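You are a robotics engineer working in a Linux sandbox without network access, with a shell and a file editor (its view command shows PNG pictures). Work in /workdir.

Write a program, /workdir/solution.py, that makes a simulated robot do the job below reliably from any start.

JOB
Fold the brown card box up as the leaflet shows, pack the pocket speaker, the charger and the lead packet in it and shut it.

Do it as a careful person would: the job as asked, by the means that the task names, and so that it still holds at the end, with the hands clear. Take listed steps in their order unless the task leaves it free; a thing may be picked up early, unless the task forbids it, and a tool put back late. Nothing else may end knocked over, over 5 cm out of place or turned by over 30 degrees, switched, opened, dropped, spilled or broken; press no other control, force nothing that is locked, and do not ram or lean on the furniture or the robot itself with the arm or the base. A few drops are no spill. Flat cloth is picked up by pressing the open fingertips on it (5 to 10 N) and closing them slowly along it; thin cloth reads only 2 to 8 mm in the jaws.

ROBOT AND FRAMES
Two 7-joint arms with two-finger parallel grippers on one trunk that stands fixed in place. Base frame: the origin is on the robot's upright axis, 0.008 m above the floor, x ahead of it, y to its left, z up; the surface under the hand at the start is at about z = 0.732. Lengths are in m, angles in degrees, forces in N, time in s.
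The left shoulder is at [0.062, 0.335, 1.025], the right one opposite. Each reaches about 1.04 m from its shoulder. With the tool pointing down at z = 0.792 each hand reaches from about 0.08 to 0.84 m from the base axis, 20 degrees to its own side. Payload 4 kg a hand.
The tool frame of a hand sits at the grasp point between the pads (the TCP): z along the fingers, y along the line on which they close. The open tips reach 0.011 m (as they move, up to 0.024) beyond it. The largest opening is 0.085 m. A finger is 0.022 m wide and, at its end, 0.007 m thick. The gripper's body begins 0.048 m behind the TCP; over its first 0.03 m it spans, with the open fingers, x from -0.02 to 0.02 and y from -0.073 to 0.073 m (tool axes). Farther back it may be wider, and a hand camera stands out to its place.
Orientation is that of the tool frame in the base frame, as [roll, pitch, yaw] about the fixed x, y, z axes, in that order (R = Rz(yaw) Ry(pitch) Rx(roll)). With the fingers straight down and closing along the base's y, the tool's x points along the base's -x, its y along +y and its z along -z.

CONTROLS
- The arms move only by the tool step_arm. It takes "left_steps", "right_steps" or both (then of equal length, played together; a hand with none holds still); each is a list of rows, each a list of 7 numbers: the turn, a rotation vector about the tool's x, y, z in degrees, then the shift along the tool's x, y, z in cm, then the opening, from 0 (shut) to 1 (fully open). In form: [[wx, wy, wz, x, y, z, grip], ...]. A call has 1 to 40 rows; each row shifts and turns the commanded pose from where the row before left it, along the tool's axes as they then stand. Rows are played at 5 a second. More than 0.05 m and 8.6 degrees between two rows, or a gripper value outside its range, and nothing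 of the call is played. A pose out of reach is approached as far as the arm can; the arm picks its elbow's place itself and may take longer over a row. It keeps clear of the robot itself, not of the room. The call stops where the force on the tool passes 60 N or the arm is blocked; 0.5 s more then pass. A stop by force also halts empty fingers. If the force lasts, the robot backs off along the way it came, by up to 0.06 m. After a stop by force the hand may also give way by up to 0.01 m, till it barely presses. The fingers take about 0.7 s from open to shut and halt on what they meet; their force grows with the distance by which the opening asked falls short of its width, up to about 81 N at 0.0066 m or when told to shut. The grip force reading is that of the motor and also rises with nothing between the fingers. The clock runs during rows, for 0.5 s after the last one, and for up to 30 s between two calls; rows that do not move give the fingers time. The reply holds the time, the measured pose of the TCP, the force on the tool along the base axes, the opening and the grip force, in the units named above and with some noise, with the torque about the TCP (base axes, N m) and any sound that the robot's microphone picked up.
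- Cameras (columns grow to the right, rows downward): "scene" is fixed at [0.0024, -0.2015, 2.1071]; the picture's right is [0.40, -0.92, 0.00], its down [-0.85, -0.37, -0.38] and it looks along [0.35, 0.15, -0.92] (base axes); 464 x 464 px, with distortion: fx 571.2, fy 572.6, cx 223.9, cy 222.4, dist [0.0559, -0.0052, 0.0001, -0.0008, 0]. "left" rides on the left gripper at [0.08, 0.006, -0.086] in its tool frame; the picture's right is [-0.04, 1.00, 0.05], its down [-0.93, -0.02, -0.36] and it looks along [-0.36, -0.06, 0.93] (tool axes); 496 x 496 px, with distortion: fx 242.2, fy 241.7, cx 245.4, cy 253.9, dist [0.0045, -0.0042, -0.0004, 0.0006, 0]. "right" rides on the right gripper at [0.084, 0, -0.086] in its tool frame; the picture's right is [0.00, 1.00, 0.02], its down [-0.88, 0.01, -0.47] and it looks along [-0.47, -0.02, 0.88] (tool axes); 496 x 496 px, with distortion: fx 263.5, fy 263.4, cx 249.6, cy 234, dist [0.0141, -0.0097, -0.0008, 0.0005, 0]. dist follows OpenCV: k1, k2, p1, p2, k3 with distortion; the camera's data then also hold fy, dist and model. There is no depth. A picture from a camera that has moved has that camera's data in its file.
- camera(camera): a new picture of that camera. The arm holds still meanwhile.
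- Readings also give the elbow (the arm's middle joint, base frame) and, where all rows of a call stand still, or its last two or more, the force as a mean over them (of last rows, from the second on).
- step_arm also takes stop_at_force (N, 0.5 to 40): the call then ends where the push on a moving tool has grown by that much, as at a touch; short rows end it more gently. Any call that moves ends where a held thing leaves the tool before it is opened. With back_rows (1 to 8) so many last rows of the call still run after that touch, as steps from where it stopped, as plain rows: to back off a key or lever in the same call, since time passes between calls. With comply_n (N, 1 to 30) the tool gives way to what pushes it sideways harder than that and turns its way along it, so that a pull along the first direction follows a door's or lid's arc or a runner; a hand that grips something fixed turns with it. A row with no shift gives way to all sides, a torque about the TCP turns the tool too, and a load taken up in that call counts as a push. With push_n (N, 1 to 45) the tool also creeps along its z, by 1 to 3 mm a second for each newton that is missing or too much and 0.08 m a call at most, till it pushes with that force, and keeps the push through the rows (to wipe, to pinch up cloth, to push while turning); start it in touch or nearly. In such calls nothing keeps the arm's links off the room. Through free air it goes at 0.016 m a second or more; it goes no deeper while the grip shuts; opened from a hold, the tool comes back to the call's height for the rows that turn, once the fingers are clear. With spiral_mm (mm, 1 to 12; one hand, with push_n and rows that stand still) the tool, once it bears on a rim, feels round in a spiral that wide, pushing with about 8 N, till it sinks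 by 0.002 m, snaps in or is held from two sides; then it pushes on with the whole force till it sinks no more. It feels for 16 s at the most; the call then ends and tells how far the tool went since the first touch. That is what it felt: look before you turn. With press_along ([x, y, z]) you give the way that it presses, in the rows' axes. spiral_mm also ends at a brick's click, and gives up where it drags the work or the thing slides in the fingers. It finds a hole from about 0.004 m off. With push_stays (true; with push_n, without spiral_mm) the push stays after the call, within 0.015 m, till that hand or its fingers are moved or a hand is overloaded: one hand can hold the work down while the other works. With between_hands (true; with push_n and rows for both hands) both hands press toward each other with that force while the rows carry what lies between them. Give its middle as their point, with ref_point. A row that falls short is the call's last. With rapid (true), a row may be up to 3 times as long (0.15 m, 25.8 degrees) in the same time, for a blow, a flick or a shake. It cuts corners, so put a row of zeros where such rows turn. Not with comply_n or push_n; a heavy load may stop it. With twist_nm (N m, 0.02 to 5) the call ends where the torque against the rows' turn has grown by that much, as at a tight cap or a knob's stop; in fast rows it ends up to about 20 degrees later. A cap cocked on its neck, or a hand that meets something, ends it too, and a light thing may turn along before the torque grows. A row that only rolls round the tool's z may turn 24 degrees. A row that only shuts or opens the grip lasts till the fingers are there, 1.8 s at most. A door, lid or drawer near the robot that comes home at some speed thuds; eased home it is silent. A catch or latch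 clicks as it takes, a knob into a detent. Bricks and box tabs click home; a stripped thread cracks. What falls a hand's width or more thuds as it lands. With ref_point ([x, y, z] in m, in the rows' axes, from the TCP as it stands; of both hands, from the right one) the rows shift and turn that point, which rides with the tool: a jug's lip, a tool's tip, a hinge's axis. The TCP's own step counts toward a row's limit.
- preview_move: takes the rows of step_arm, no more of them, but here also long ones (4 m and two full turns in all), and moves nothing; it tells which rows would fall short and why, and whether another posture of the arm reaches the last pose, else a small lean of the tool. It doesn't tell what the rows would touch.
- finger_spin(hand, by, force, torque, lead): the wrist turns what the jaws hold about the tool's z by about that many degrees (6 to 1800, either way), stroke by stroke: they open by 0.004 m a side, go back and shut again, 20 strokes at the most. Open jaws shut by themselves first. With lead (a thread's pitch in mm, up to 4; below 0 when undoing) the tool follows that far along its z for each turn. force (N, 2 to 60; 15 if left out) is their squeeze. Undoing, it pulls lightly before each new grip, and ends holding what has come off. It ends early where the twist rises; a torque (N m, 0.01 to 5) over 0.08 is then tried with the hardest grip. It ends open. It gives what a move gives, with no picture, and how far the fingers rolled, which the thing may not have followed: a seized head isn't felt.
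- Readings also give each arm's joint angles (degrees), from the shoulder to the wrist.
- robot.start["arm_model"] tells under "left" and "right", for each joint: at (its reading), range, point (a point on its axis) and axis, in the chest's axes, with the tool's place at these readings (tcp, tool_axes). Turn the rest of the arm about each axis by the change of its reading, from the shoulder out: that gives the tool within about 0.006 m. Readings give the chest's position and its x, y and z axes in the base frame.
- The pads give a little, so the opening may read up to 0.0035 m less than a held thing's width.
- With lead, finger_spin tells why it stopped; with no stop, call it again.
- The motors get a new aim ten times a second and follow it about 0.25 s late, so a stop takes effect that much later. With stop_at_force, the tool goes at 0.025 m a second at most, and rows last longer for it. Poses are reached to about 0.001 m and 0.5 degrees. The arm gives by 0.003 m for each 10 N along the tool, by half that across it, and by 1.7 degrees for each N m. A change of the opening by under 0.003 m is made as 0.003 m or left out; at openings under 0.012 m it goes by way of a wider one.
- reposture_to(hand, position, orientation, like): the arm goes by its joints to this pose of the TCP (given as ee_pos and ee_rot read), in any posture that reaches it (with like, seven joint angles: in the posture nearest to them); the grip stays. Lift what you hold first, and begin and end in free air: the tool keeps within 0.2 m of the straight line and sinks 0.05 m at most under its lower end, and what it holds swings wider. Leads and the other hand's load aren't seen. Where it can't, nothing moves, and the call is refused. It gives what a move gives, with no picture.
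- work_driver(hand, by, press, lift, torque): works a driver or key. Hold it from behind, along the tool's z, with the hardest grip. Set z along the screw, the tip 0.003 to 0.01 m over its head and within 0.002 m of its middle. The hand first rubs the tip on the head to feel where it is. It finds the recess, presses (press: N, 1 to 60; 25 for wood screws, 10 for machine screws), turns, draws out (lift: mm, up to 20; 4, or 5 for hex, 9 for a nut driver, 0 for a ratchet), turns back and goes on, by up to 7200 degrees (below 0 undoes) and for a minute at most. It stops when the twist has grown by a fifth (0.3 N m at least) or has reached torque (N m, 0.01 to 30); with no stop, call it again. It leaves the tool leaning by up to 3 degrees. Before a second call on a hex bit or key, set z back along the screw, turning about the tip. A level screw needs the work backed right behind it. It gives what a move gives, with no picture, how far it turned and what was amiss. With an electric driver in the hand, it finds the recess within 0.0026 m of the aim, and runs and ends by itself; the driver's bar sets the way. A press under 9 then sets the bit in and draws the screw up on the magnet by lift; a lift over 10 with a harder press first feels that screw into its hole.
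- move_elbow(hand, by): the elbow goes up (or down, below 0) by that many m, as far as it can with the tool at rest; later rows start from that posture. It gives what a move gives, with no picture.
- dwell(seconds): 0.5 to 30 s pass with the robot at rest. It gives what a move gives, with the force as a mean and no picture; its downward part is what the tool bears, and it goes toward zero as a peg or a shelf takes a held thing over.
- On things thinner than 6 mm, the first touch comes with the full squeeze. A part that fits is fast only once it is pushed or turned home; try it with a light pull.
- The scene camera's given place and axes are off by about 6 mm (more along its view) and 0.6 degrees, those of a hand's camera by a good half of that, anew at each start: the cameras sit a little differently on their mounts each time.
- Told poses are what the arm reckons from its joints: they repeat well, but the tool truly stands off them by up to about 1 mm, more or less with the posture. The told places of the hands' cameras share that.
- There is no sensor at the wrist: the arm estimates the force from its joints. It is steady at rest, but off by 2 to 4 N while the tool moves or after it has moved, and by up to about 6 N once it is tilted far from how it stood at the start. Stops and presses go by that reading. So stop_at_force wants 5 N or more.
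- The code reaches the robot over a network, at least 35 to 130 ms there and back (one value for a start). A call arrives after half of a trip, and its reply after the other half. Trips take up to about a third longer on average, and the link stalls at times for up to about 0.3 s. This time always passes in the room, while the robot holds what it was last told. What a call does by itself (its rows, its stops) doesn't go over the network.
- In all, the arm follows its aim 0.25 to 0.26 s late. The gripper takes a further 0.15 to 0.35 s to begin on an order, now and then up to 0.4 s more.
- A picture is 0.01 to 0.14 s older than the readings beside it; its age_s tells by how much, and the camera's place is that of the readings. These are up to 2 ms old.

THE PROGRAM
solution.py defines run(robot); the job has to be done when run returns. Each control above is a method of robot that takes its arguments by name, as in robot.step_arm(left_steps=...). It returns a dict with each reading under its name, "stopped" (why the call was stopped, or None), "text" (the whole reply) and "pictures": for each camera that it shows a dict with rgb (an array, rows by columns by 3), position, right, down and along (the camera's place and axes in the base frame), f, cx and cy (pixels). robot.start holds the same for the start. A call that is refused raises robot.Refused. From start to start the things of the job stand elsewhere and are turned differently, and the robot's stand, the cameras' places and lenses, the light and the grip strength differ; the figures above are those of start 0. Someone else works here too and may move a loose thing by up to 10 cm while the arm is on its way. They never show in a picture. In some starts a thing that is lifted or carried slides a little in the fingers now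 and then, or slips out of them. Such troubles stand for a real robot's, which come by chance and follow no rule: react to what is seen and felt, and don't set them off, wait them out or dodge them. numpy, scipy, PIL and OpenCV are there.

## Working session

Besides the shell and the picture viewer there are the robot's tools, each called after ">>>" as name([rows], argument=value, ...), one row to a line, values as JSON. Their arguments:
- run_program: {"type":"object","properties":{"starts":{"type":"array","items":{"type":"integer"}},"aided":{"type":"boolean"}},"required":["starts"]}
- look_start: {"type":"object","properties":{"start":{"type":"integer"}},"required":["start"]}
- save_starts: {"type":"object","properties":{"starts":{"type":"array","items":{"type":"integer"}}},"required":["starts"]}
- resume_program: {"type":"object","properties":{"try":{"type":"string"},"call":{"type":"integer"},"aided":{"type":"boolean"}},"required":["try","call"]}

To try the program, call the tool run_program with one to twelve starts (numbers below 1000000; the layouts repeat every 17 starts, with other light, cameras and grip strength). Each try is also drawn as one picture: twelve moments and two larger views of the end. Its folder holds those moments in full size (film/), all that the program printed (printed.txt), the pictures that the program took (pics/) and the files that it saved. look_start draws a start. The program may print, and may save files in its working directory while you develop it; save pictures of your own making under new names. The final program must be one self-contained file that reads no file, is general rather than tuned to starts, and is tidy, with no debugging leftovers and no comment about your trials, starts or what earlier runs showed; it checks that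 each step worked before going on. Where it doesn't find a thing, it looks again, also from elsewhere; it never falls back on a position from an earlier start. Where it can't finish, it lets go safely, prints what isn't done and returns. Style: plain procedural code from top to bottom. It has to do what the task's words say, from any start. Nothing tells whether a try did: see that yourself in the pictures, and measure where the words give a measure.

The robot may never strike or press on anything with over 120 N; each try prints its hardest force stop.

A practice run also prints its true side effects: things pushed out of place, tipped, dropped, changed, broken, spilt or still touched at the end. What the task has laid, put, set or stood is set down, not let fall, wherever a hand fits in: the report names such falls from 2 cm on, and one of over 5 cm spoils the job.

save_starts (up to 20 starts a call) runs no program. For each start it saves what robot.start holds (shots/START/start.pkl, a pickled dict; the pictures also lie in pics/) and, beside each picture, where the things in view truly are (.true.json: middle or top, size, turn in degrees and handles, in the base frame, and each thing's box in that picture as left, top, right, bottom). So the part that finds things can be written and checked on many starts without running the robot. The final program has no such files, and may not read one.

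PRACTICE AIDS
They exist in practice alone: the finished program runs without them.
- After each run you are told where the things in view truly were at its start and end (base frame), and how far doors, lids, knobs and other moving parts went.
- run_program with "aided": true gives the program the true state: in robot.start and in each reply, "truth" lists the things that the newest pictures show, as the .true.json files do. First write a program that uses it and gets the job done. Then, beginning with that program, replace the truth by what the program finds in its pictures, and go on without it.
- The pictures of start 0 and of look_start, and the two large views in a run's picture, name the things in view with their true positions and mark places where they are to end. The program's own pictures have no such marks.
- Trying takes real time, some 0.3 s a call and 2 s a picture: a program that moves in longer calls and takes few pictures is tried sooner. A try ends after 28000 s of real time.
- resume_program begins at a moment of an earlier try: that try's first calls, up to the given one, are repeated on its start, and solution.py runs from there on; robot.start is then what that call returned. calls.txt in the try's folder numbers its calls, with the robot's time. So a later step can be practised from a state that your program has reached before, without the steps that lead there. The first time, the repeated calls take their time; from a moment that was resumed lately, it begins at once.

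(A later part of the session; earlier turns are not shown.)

```bash
cd /workdir && cat src/10_head.py src/30_see.py src/40_table.py
```

```text
"""Fold the card box, pack the speaker, the charger and the lead packet, and shut it.

Lengths are in mm and angles in degrees. The box frame has its origin on the table under the
middle of the box's base, x toward its right side, y toward its lid and z up.
"""
import re

import cv2
import numpy as np
from scipy import ndimage
from scipy.optimize import least_squares
from scipy.spatial.transform import Rotation


class Trouble(Exception):
    """A step has not worked."""


LEFT, RIGHT = "left", "right"
HANDS = (LEFT, RIGHT)
SIDE = {LEFT: -1, RIGHT: 1}
OTHER = {LEFT: RIGHT, RIGHT: LEFT}
OPEN = 85.0
CARD = 3.0
SPEAKER, CHARGER, PACKET = THINGS = ("pocket speaker", "charger", "lead packet")
THING_HEIGHT = 20.0


def mirrored(outline):
    return [(-x, y) for x, y in reversed(outline)]


def symmetric(half):
    return half + mirrored(half)


# Each panel of the flat blank: the panel it hangs on, the way it points, its crease's distance
# from the middle and its anticlockwise outline.
PANELS = {
    "base": (None, (0, 1), 0, symmetric([(86.5, -56.5), (86.5, 56.5)])),
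    "front wall": ("base", (0, -1), 56.5, symmetric([(88.2, -101.9), (88.2, -56.5)])),
    "wall top": ("front wall", (0, -1), 101.9, symmetric([(83.4, -108.5), (83.4, -101.9)])),
    "inner wall": ("wall top", (0, -1), 108.5, symmetric(
        [(29.5, -151), (33, -154), (63, -154), (66.5, -151), (81, -151), (83.8, -108.5)])),
    "back wall": ("base", (0, 1), 56.5, symmetric([(86, 56.5), (86, 101.6)])),
    "lid": ("back wall", (0, 1), 101.6, symmetric([(81.9, 101.6), (81.9, 204.7)])),
    "flap": ("lid", (0, 1), 204.7, symmetric([(76.3, 204.7), (64.8, 240.3)])),
}
for flank, turned in ((RIGHT, list), (LEFT, mirrored)):
    PANELS[flank + " side"] = ("base", (SIDE[flank], 0), 86.5, turned(
        [(86.5, -53.2), (131.4, -53.2), (131.4, 53.2), (86.5, 53.2)]))
    PANELS[flank + " front ear"] = (flank + " side", (0, -1), 53.2, turned(
        [(90, -53.2), (90, -111), (119.7, -111), (129.5, -91.5), (129.5, -53.2)]))
    PANELS[flank + " back ear"] = (flank + " side", (0, 1), 53.2, turned(
        [(90, 53.2), (129.5, 53.2), (129.5, 85), (119.7, 104.8), (90, 104.8)]))
    PANELS[flank + " wing"] = ("lid", (SIDE[flank], 0), 81.9, turned(
        [(81.9, 107.5), (93, 111.3), (103.3, 121.5), (118.3, 147), (118.3, 183), (81.9, 196.8)]))

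link = {}       # the robot
reading = {}    # its newest readings
aim = {}        # each hand's commanded TCP, tool axes and opening
box = {"at": np.array([0, 0, 740.0]), "yaw": 0.0, "folds": {}}
eyes = {hand: {"gain": None, "error": np.zeros(6)} for hand in HANDS}


# ---------------------------------------------------------------- geometry

def vec(*values):
    return np.array(values, float)


def sin(angle):
    return np.sin(np.radians(angle))


def cos(angle):
    return np.cos(np.radians(angle))


def wrap(angle, middle=0, period=360):
    return (angle - middle + period / 2) % period - period / 2 + middle


def rot(axis, angle):
    return Rotation.from_euler(axis, angle, degrees=True).as_matrix()


def to_base(points):
    return np.asarray(points, float) @ rot("z", box["yaw"]).T + box["at"]


def to_box(points):
    return (np.asarray(points, float) - box["at"]) @ rot("z", box["yaw"])


def set_box(x, y, yaw):
    box["at"] = vec(x, y, box["at"][2])
    box["yaw"] = float(yaw)


def panel_poses(folds):
    """Each panel's turn and shift from the flat blank to the given crease angles."""
    poses = {None: (np.eye(3), np.zeros(3))}
    for name, (parent, way, distance, _) in PANELS.items():
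        turn = Rotation.from_rotvec(vec(way[1], -way[0], 0) * np.radians(folds.get(name, 0))).as_matrix()
        crease = vec(way[0] * distance, way[1] * distance, CARD / 2)
        axes, shift = poses[parent]
        poses[name] = axes @ turn, axes @ (crease - turn @ crease) + shift
    return poses


def panel_shapes(folds):
    """Each panel's corners and normal in the box frame."""
    poses = panel_poses(folds)
    return {name: (np.array([(x, y, CARD / 2) for x, y in panel[3]]) @ poses[name][0].T + poses[name][1],
                   poses[name][0][:, 2]) for name, panel in PANELS.items()}


# ---------------------------------------------------------------- pictures

def make_view(picture, hand, tool):
    """A hand camera's picture, white-balanced on the grey fingers, with its geometry."""
    view = {"hand": hand, "tool": tool, "size": picture["rgb"].shape[0], "told": np.array(picture["position"]) * 1000,
            "axes": np.array([picture["right"], picture["down"], picture["along"]]),
            "focal": vec(picture["f"], picture.get("fy", picture["f"])), "middle": vec(picture["cx"], picture["cy"]),
            "dist": picture.get("dist", np.zeros(5)), "rgb": picture["rgb"].astype(np.float32)}
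    view["fingers"] = finger_mask(view)
    if eyes[hand]["gain"] is None:
        grey = np.median(view["rgb"][ndimage.binary_erosion(view["fingers"], iterations=14)], axis=0) + 1
        eyes[hand]["gain"] = np.clip(grey[1] / grey, 0.75, 1.3).astype(np.float32)
    view["rgb"] = np.minimum(view["rgb"] * eyes[hand]["gain"], 255 * eyes[hand]["gain"].min())
    red, blue, _ = hues(cv2.GaussianBlur(view["rgb"], (0, 0), 1))
    brown = (red > 0.03) & (red - blue > 0.18) & (red - blue < 0.55 + 3 * red)
    view["card"] = (brown.astype(np.float32) - (red < -0.09)) * ~view["fingers"]
    return view


def hues(rgb):
    """Redness, blueness and brightness, each as a logarithm."""
    logs = np.log(np.maximum(rgb, 0) + 4)
    return logs[..., 0] - logs[..., 1], logs[..., 2] - logs[..., 1], logs[..., 1]


def camera_place(view):
    return view["told"] + eyes[view["hand"]]["error"][:3] @ view["axes"]


def project(view, points):
    """The pixels at which points of the base frame show."""
    axes = Rotation.from_rotvec(eyes[view["hand"]]["error"][3:], degrees=True).as_matrix() @ view["axes"]
    local = (points - camera_place(view)) @ axes.T
    depth = np.maximum(local[..., 2], 5)
    x, y = local[..., 0] / depth, local[..., 1] / depth
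    k1, k2, p1, p2 = view["dist"][:4]
    r2 = np.minimum(x * x + y * y, 3)
    radial = 1 + k1 * r2 + k2 * r2 * r2 + 2 * (p1 * y + p2 * x)
    return np.stack([x * radial + p2 * r2, y * radial + p1 * r2], axis=-1) * view["focal"] + view["middle"]


def pixels(image, places, outside=0.0):
    return cv2.remap(image, places.astype(np.float32), None, cv2.INTER_LINEAR, borderValue=(outside,) * 3)


def outline_mask(view, solids):
    """The pixels that convex solids cover, each given by its corners in the base frame."""
    mask = np.zeros((view["size"], view["size"]), np.uint8)
    for corners in solids:
        hull = cv2.convexHull(np.round(project(view, corners) * 16).astype(np.int32))
        cv2.fillConvexPoly(mask, hull, 1, shift=4)
    return mask > 0


def finger_mask(view):
    """The pixels that the camera's own gripper covers."""
    place, axes, width = view["tool"]
    tip, gap = tip_length(width), width / 2
    parts = [(11, [(gap, tip), (gap + 13, tip - 5), (gap + 14, tip - 47), (gap, tip - 47)]),
             (17, [(gap + 2, tip - 40), (gap + 31, tip - 40), (66 + gap / 4, -63), (60, -80), (7, -80)])]
    solids = [np.array([(x, way * y, z) for x in (-half, half) for y, z in profile]) @ axes.T + place
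              for half, profile in parts for way in (-1, 1)]
    return ndimage.binary_dilation(outline_mask(view, solids), iterations=8)


def ground(middle, reach, step, height=0.0):
    """A square grid of points at a height over the table; rows run along x and columns along y."""
    offsets = np.arange(-reach, reach + step / 2, step)
    x, y = np.meshgrid(middle[0] + offsets, middle[1] + offsets, indexing="ij")
    return np.dstack([x, y, np.full_like(x, box["at"][2] + height, float)])


def box_mask(view, folds):
    return outline_mask(view, [to_base(np.vstack([corners + normal * CARD / 2, corners - normal * CARD / 2]))
                               for corners, normal in panel_shapes(folds).values()])


# ---------------------------------------------------------------- finding the box

def search_box(views, middle, reach, yaws):
    """Put the box where its outline matches the card in the pictures best."""
    step, half = 5, 300
    best = (-np.inf, *box["at"][:2], box["yaw"])
    maps = [pixels(view["card"], project(view, ground(middle, reach + half, step))) for view in views]
    for yaw in yaws:
        set_box(*middle[:2], yaw)
        score = 0
        for view, seen in zip(views, maps):
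            eye = camera_place(view) - box["at"]
            shape = np.zeros((2 * half // step + 1,) * 2, np.float32)
            for corners, _ in panel_shapes(box["folds"]).values():
                corners = to_base(corners) - box["at"]
                shadow = eye + (corners - eye) * eye[2] / np.maximum(eye[2] - corners[:, 2:], 20)
                cv2.fillPoly(shape, [np.round((shadow[:, 1::-1] + half) / step * 16).astype(np.int32)], 1, shift=4)
            near = cv2.dilate(shape, np.ones((9, 9)))
            score = score + cv2.matchTemplate(seen, 2 * shape - near, cv2.TM_CCORR)
        row, column = np.unravel_index(score.argmax(), score.shape)
        best = max(best, (score.max(), middle[0] - reach + row * step, middle[1] - reach + column * step, yaw))
    set_box(*best[1:])


def outline_points(view):
    """Points of the box frame along the box's outline in a picture, with their outward ways there."""
    eye = to_box(camera_place(view))
    points, alongs, outs = [], [], []
    for corners, normal in panel_shapes(box["folds"]).values():
        for start, end in zip(corners, np.roll(corners, -1, axis=0)):
            length = np.linalg.norm(end - start)
            along = (end - start) / length
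            out = np.cross(along, normal)
            face = -np.sign((eye - start) @ out * ((eye - start) @ normal)) * normal
            for distance in np.arange(length / 2 % 3, length, 3):
                points.append(start + along * distance + face * CARD / 2)
                alongs.append(along)
                outs.append(out + face)
    points = np.array(points)
    places = project(view, to_base(points))
    ways = (project(view, to_base(points + alongs)) - places)[:, ::-1] * (1, -1)
    ways *= np.sign((ways * (project(view, to_base(points + outs)) - places)).sum(axis=1, keepdims=True))
    ways /= np.linalg.norm(ways, axis=1, keepdims=True) + 1e-9
    covered = (box_mask(view, box["folds"]) | view["fingers"]).astype(np.float32)
    free = pixels(covered, places[:, None] + ways[:, None] * vec(2.5, 4, 6, 8)[:, None], 1).max(axis=1) < 0.5
    return points[free], places[free], ways[free]


def find_edges(view, span):
    """For each outline point, the nearest change from card to table: point, pixel, way, and whether found."""
    points, places, ways = outline_points(view)
    if not len(points):
        return points, places, ways, np.zeros(0, bool)
    offsets = np.arange(-span - 3, span + 3.1, 0.25)
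    lines = places[:, None] + ways[:, None] * offsets[:, None]
    card = pixels(view["card"], lines)
    fall = -ndimage.gaussian_filter1d(pixels(view["rgb"], lines)[..., 0], 3, axis=1, order=1)[:, 12:-12]
    fall *= (card[:, :-24] > 0.5) & (card[:, 24:] < -0.5)
    return points, places + ways * offsets[12 + fall.argmax(axis=1), None], ways, fall.max(axis=1) > 0.3


def fit_box(views, calibrate=False):
    """Fit the box's pose, and if asked the cameras' mounting errors, to the edges in the pictures.

    Gives the share of the outline that then lies on an edge.
    """
    def misses(values):
        set_box(*values[:3])
        for hand, error in zip(HANDS, values[3:].reshape(-1, 6)):
            eyes[hand]["error"] = error
        return np.concatenate([((project(view, to_base(points)) - places) * ways).sum(axis=1)[found]
                               for view, (points, places, ways, found) in zip(views, edges)])

    start = vec(*box["at"][:2], box["yaw"], *np.zeros(12 * calibrate))
    weights = vec(0.05, 0.05, 0.1, *[0.6, 0.6, 0.6, 5, 5, 5] * 2 * calibrate)
    values = start
    for span in (14, 8, 4, 2.5):
        edges = [find_edges(view, span) for view in views]
        values = least_squares(lambda trial: np.append(misses(trial), (trial - start) * weights), values,
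                               loss="cauchy", f_scale=span / 3, max_nfev=12).x
        close = np.abs(misses(values)) < 1.5
    return close.sum() / max(60, sum(len(edge[0]) for edge in edges))


# ---------------------------------------------------------------- finding the things and the free table

def classify_blob(top, foot, rgb, grid):
    """Which of the things a blob is, if any: its name, middle, width, length and heading."""
    red, blue, light = hues(rgb)
    rim = ndimage.binary_dilation(top, iterations=3) & ~ndimage.binary_dilation(top)
    points = grid[top][:, :2]
    radii = np.linalg.norm(grid[top & ~ndimage.binary_erosion(top)][:, :2] - points.mean(axis=0), axis=1)
    yellow = np.mean(blue[top] < -0.35)
    if 17 < radii.mean() < 28 and radii.std() < 0.06 * radii.mean() and yellow < 0.05 and np.median(red[rim]) < -0.2:
        across = 2 * radii.mean() + 10
        return {"name": SPEAKER, "at": points.mean(axis=0), "width": across, "length": across, "heading": None}
    if foot.sum() < 100:
        return None
    middle, sides, heading = cv2.minAreaRect(grid[foot][:, :2].astype(np.float32))
    width, length = sorted(sides)
    thing = {"at": vec(*middle), "width": width, "length": length, "heading": heading + 90 * (sides[0] < sides[1])}
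    if not 24 < width < 46 or foot.sum() * np.linalg.norm(grid[0, 1] - grid[0, 0]) ** 2 < 0.8 * width * length:
        return None
    if yellow > 0.1 and 48 < length < 74:
        return dict(thing, name=PACKET)
    if yellow < 0.03 and 1.12 * width < length < 56 and np.median(light[top]) > np.median(light[rim]):
        return dict(thing, name=CHARGER)
    return None


def things_in(view, middle, reach):
    """The things that a picture shows whole within reach of a point."""
    beside_box = ~ndimage.binary_dilation(box_mask(view, box["folds"]), iterations=3)
    odd = (view["card"] == 0) | (view["card"] > 0) & beside_box
    grid = ground(middle, reach, 1.5, THING_HEIGHT)
    places = project(view, grid)
    tops = pixels(odd.astype(np.float32), places, 1) > 0.5
    tops = cv2.morphologyEx(tops.astype(np.uint8), cv2.MORPH_OPEN, np.ones((3, 3)))
    feet = pixels(odd.astype(np.float32), project(view, ground(middle, reach, 1.5, CARD))) > 0.5
    rgb = pixels(view["rgb"], places)
    labels, _ = ndimage.label(tops)
    found = []
    for label, window in enumerate(ndimage.find_objects(labels), 1):
        if not all(14 < part.stop - part.start < 70 for part in window):
            continue
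        window = tuple(slice(max(part.start - 5, 0), part.stop + 5) for part in window)
        top = ndimage.binary_opening(ndimage.binary_fill_holes(labels[window] == label), iterations=3)
        foot = ndimage.binary_fill_holes(top & feet[window])
        thing = top.any() and classify_blob(top, foot, rgb[window], grid[window])
        if thing:
            eye = camera_place(view) - vec(*thing["at"], box["at"][2])
            found.append(dict(thing, slant=np.linalg.norm(eye) ** 2 / eye[2]))
    return found


def find_things(views, middle, reach):
    """Each thing as the nearest and steepest picture shows it."""
    found = {}
    for thing in sorted((thing for view in views for thing in things_in(view, middle, reach)),
                        key=lambda thing: thing["slant"]):
        if all(np.linalg.norm(thing["at"] - other["at"]) > 25 for other in found.values()):
            found.setdefault(thing["name"], thing)
    return found
```

```bash
cd /workdir && cat dev/off.py tmp/t2.py tmp/t3.py; cat last.sh; cat mont.py; sed -n '/^def main/,$p' solution.py; ls runs | tail -30
```

```text
import pickle,glob,time,sys
for f in sorted(glob.glob('/workdir/src/*.py')): exec(compile(open(f).read(),f,'exec'))
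np.set_printoptions(suppress=True,precision=2,linewidth=200)
if 'tip_length' not in globals():
    def tip_length(w): return np.sqrt(57.5**2-(w/2-5.7)**2)-33.4
def survey(f):
    D=pickle.load(open(f,'rb'))
    for h in HANDS: eyes[h].update(gain=None,error=np.zeros(6))
    V={}
    for p in D['pics']: V.setdefault(p['tag'],[]).append(make_view(p,p['hand'],(*p['tool'],85)))
    box['at'][2]=np.mean(D['z']); box['folds']={}
    return D,V
SV=sorted(glob.glob('/workdir/runs/*/survey.pkl'))
def calibrated(f):
    D,V=survey(f); c=pickle.load(open('/workdir/tmp/cal.pkl','rb'))[f]; box.update(c[0])
    for h in HANDS: eyes[h]['error']=c[1][h]
    return D,V
exec(open('dev/off.py').read())
rows=[];CAL={}
for f in SV:
    D,V=survey(f); b=D['truth']['brown card box']
    search_box(V['V1'],vec(500,0),300,range(0,360,6))
    T=vec(b['centre'][0]*1000,b['centre'][1]*1000,b['yaw']%360)
    q=fit_box(V['V1']); s=f[18:25]
    for use in (('V1','V2','V3'),('V1','V2','V3','V4')):
        q2=fit_box(sum((V[k] for k in use),[]),True); s+=f" {vec(*box['at'][:2],box['yaw'])-T} {q2:.2f}"
    CAL[f]=(dict(box),{h:eyes[h]['error'].copy() for h in HANDS})
    print(s,np.r_[eyes[LEFT]['error'][:3],eyes[RIGHT]['error'][:3]].round(1))
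    row=[]
    for n in ('pocket speaker','charger','lead packet'):
        c=np.array(D['truth'][n]['centre'])*1000; k=[]
        for v in V['V1']+V['V3']+V['V2']:
            uv=project(v,ground(c,49.5,1,20)); 
            if pixels(v['fingers'].astype(np.float32),uv,1)[25:75,25:75].max()<.5: k.append(pixels(v['rgb'],uv))
        row+=(k+[np.zeros((100,100,3))]*5)[:5]
    rows.append(np.hstack(row))
pickle.dump(CAL,open('tmp/cal.pkl','wb'))
cv2.imwrite('tmp/b.png',np.vstack(rows)[...,::-1].astype(np.uint8))
exec(open('dev/off.py').read())
ims=[]
for f in SV:
    D,V=calibrated(f); vs=V['V1']+V['V3']+V['V2']; t=time.time()
    al=[x for v in vs for x in things_in(v,vec(500,50),600)]
    s=f[18:25]; F=find_things(vs,vec(500,50),600)
    for n in THINGS:
        T=D['truth'][n]; c=np.array(T['centre'][:2])*1000
        s+=' | %s %d/%d'%(n[:3],sum(x['name']==n and np.linalg.norm(x['at']-c)<12 for x in al),sum(x['name']==n for x in al))
        if n in F:
            x=F[n]; s+=' %4.1f %4.1f w%4.1f l%4.1f a%4.1f'%(*(x['at']-c),x['width']-T['size'][0]*1000,x['length']-T['size'][1]*1000,0 if x['heading'] is None else wrap(x['heading']-T['yaw']-90,0,180))
    print(s,'%.1f'%(time.time()-t))
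    g=ground(vec(500,50),650,4); C=[];G=[]
    for v in vs:
        uv=project(v,g); ok=pixels(v['fingers'].astype(np.float32),uv,1)<.01
        L=np.log(v['rgb'][...,0]+10); e=np.abs(cv2.GaussianBlur(L,(0,0),1)-cv2.GaussianBlur(L,(0,0),2.5))
        C.append(np.where(ok[...,None],pixels(v['rgb'],uv),np.nan)); G.append(np.where(ok&(pixels(v['card'],uv)<-.5),pixels(e,uv),np.nan))
    a=np.nan_to_num(np.nanmin(C,0))*1.5; e=np.nanmin(G,0); e=np.dstack([np.nan_to_num(e*4000,nan=120),np.nan_to_num(e*4000),np.nan_to_num(e*4000)])
    ims.append(np.vstack([a[::-1,::-1][30:270],e[::-1,::-1][30:270]]).clip(0,255))
cv2.imwrite('tmp/b.png',np.vstack([np.hstack(ims[:6]),np.hstack(ims[6:12])])[...,::-1].astype(np.uint8))
P=$(ls -d /workdir/runs/* | tail -1); echo $P; grep -v '^ *$' $P/printed.txt | cut -c1-${1:-260}; date
cd /workdir; P=$(ls -d runs/* | tail -1); F=$(ls $P/pics/*.png | grep -v /000_ | tail -${2:-8}); [ -n "$F" ] && python3 mont.py tmp/a.png 4 400 0 $F
import sys,glob,os
from PIL import Image, ImageDraw
# usage: mont.py out cols size rot files...
out,cols,size,rot=sys.argv[1],int(sys.argv[2]),int(sys.argv[3]),int(sys.argv[4])
fs=sys.argv[5:]
rows=(len(fs)+cols-1)//cols
M=Image.new('RGB',(cols*size,rows*size))
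for k,f in enumerate(fs):
    im=Image.open(f).convert('RGB').rotate(rot).resize((size,size),Image.LANCZOS)
    ImageDraw.Draw(im).text((3,3),f.split('/')[1][:16]+' '+os.path.basename(f),fill=(255,255,0))
    M.paste(im,((k%cols)*size,(k//cols)*size))
M.save(out)
def main():
    D={'start':dict(S['robot'].start),'pics':[],'truth':dict(TR)}
    def snap(tag):
        for h in HAND.values():
            p=cam(h); D['pics'].append(dict(p,tag=tag,hand=h,tool=pose(h),other=pose('left' if h=='right' else 'right'))); D['truth'].update(TR)
    setbox((0,0),0,740)
    print(S['left_joint angles'],S['right_joint angles'],pose('left')[0],pose('right')[0],S['left_ee_rot'],S['right_ee_rot'])
    paths={}
    for s,h in HAND.items():
        sign=np.sign(S[h+'_joint angles'][6])*s
        q=wp((540,-s*170,320),ori(0,15,180),85)
        paths[h]=[((CMD[h][0]+q[0])/2,Rz(90*sign)@DOWN,85,40),q]
    move(paths); trim(); snap('V1')
    print(S['left_joint angles'],S['right_joint angles'])
    move({h:[wp((430,-s*250,320),ori(s*90,15,s*90),85)] for s,h in HAND.items()}); trim(); snap('V3')
    print(S['left_joint angles'],S['right_joint angles'])
    b=D['truth']['brown card box']; c=np.array(b['centre'])*1000+Rz(b['yaw'])@vec(0,44,0); z=b['foot_top_z'][1]*1000-740
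    at=lambda d,w,step=40:{h:[wp((c[0],c[1]-s*75,z+d),ori(-s*90),w,step=step)] for s,h in HAND.items()}
    move({h:[wp((450,-s*200,300),ori(-s*60),85)] for s,h in HAND.items()})
    move(at(150,85)); trim(); snap('V2')
    move(at(20,0)); move(at(-6,0,5)); st('press'); D['z']=[tipat(h)[2]+740-3 for h in HAND.values()]; print(D['z'],b)
    move(at(60,85)); trim(); snap('V4')
    D['end']=dict(TR)
    pickle.dump(D,open('survey.pkl','wb'))
021_start1
022_start1
023_start1
024_start1
025_start1
026_start1
027_start1
028_start1
029_start1
030_start1
031_start1
032_start1
033_start1
034_start1
035_start1
036_start1
037_start1
038_start1
039_start17
039_start18
039_start19
039_start20
039_start21
039_start22
039_start23
039_start24
039_start25
039_start26
039_start27
039_start28
```

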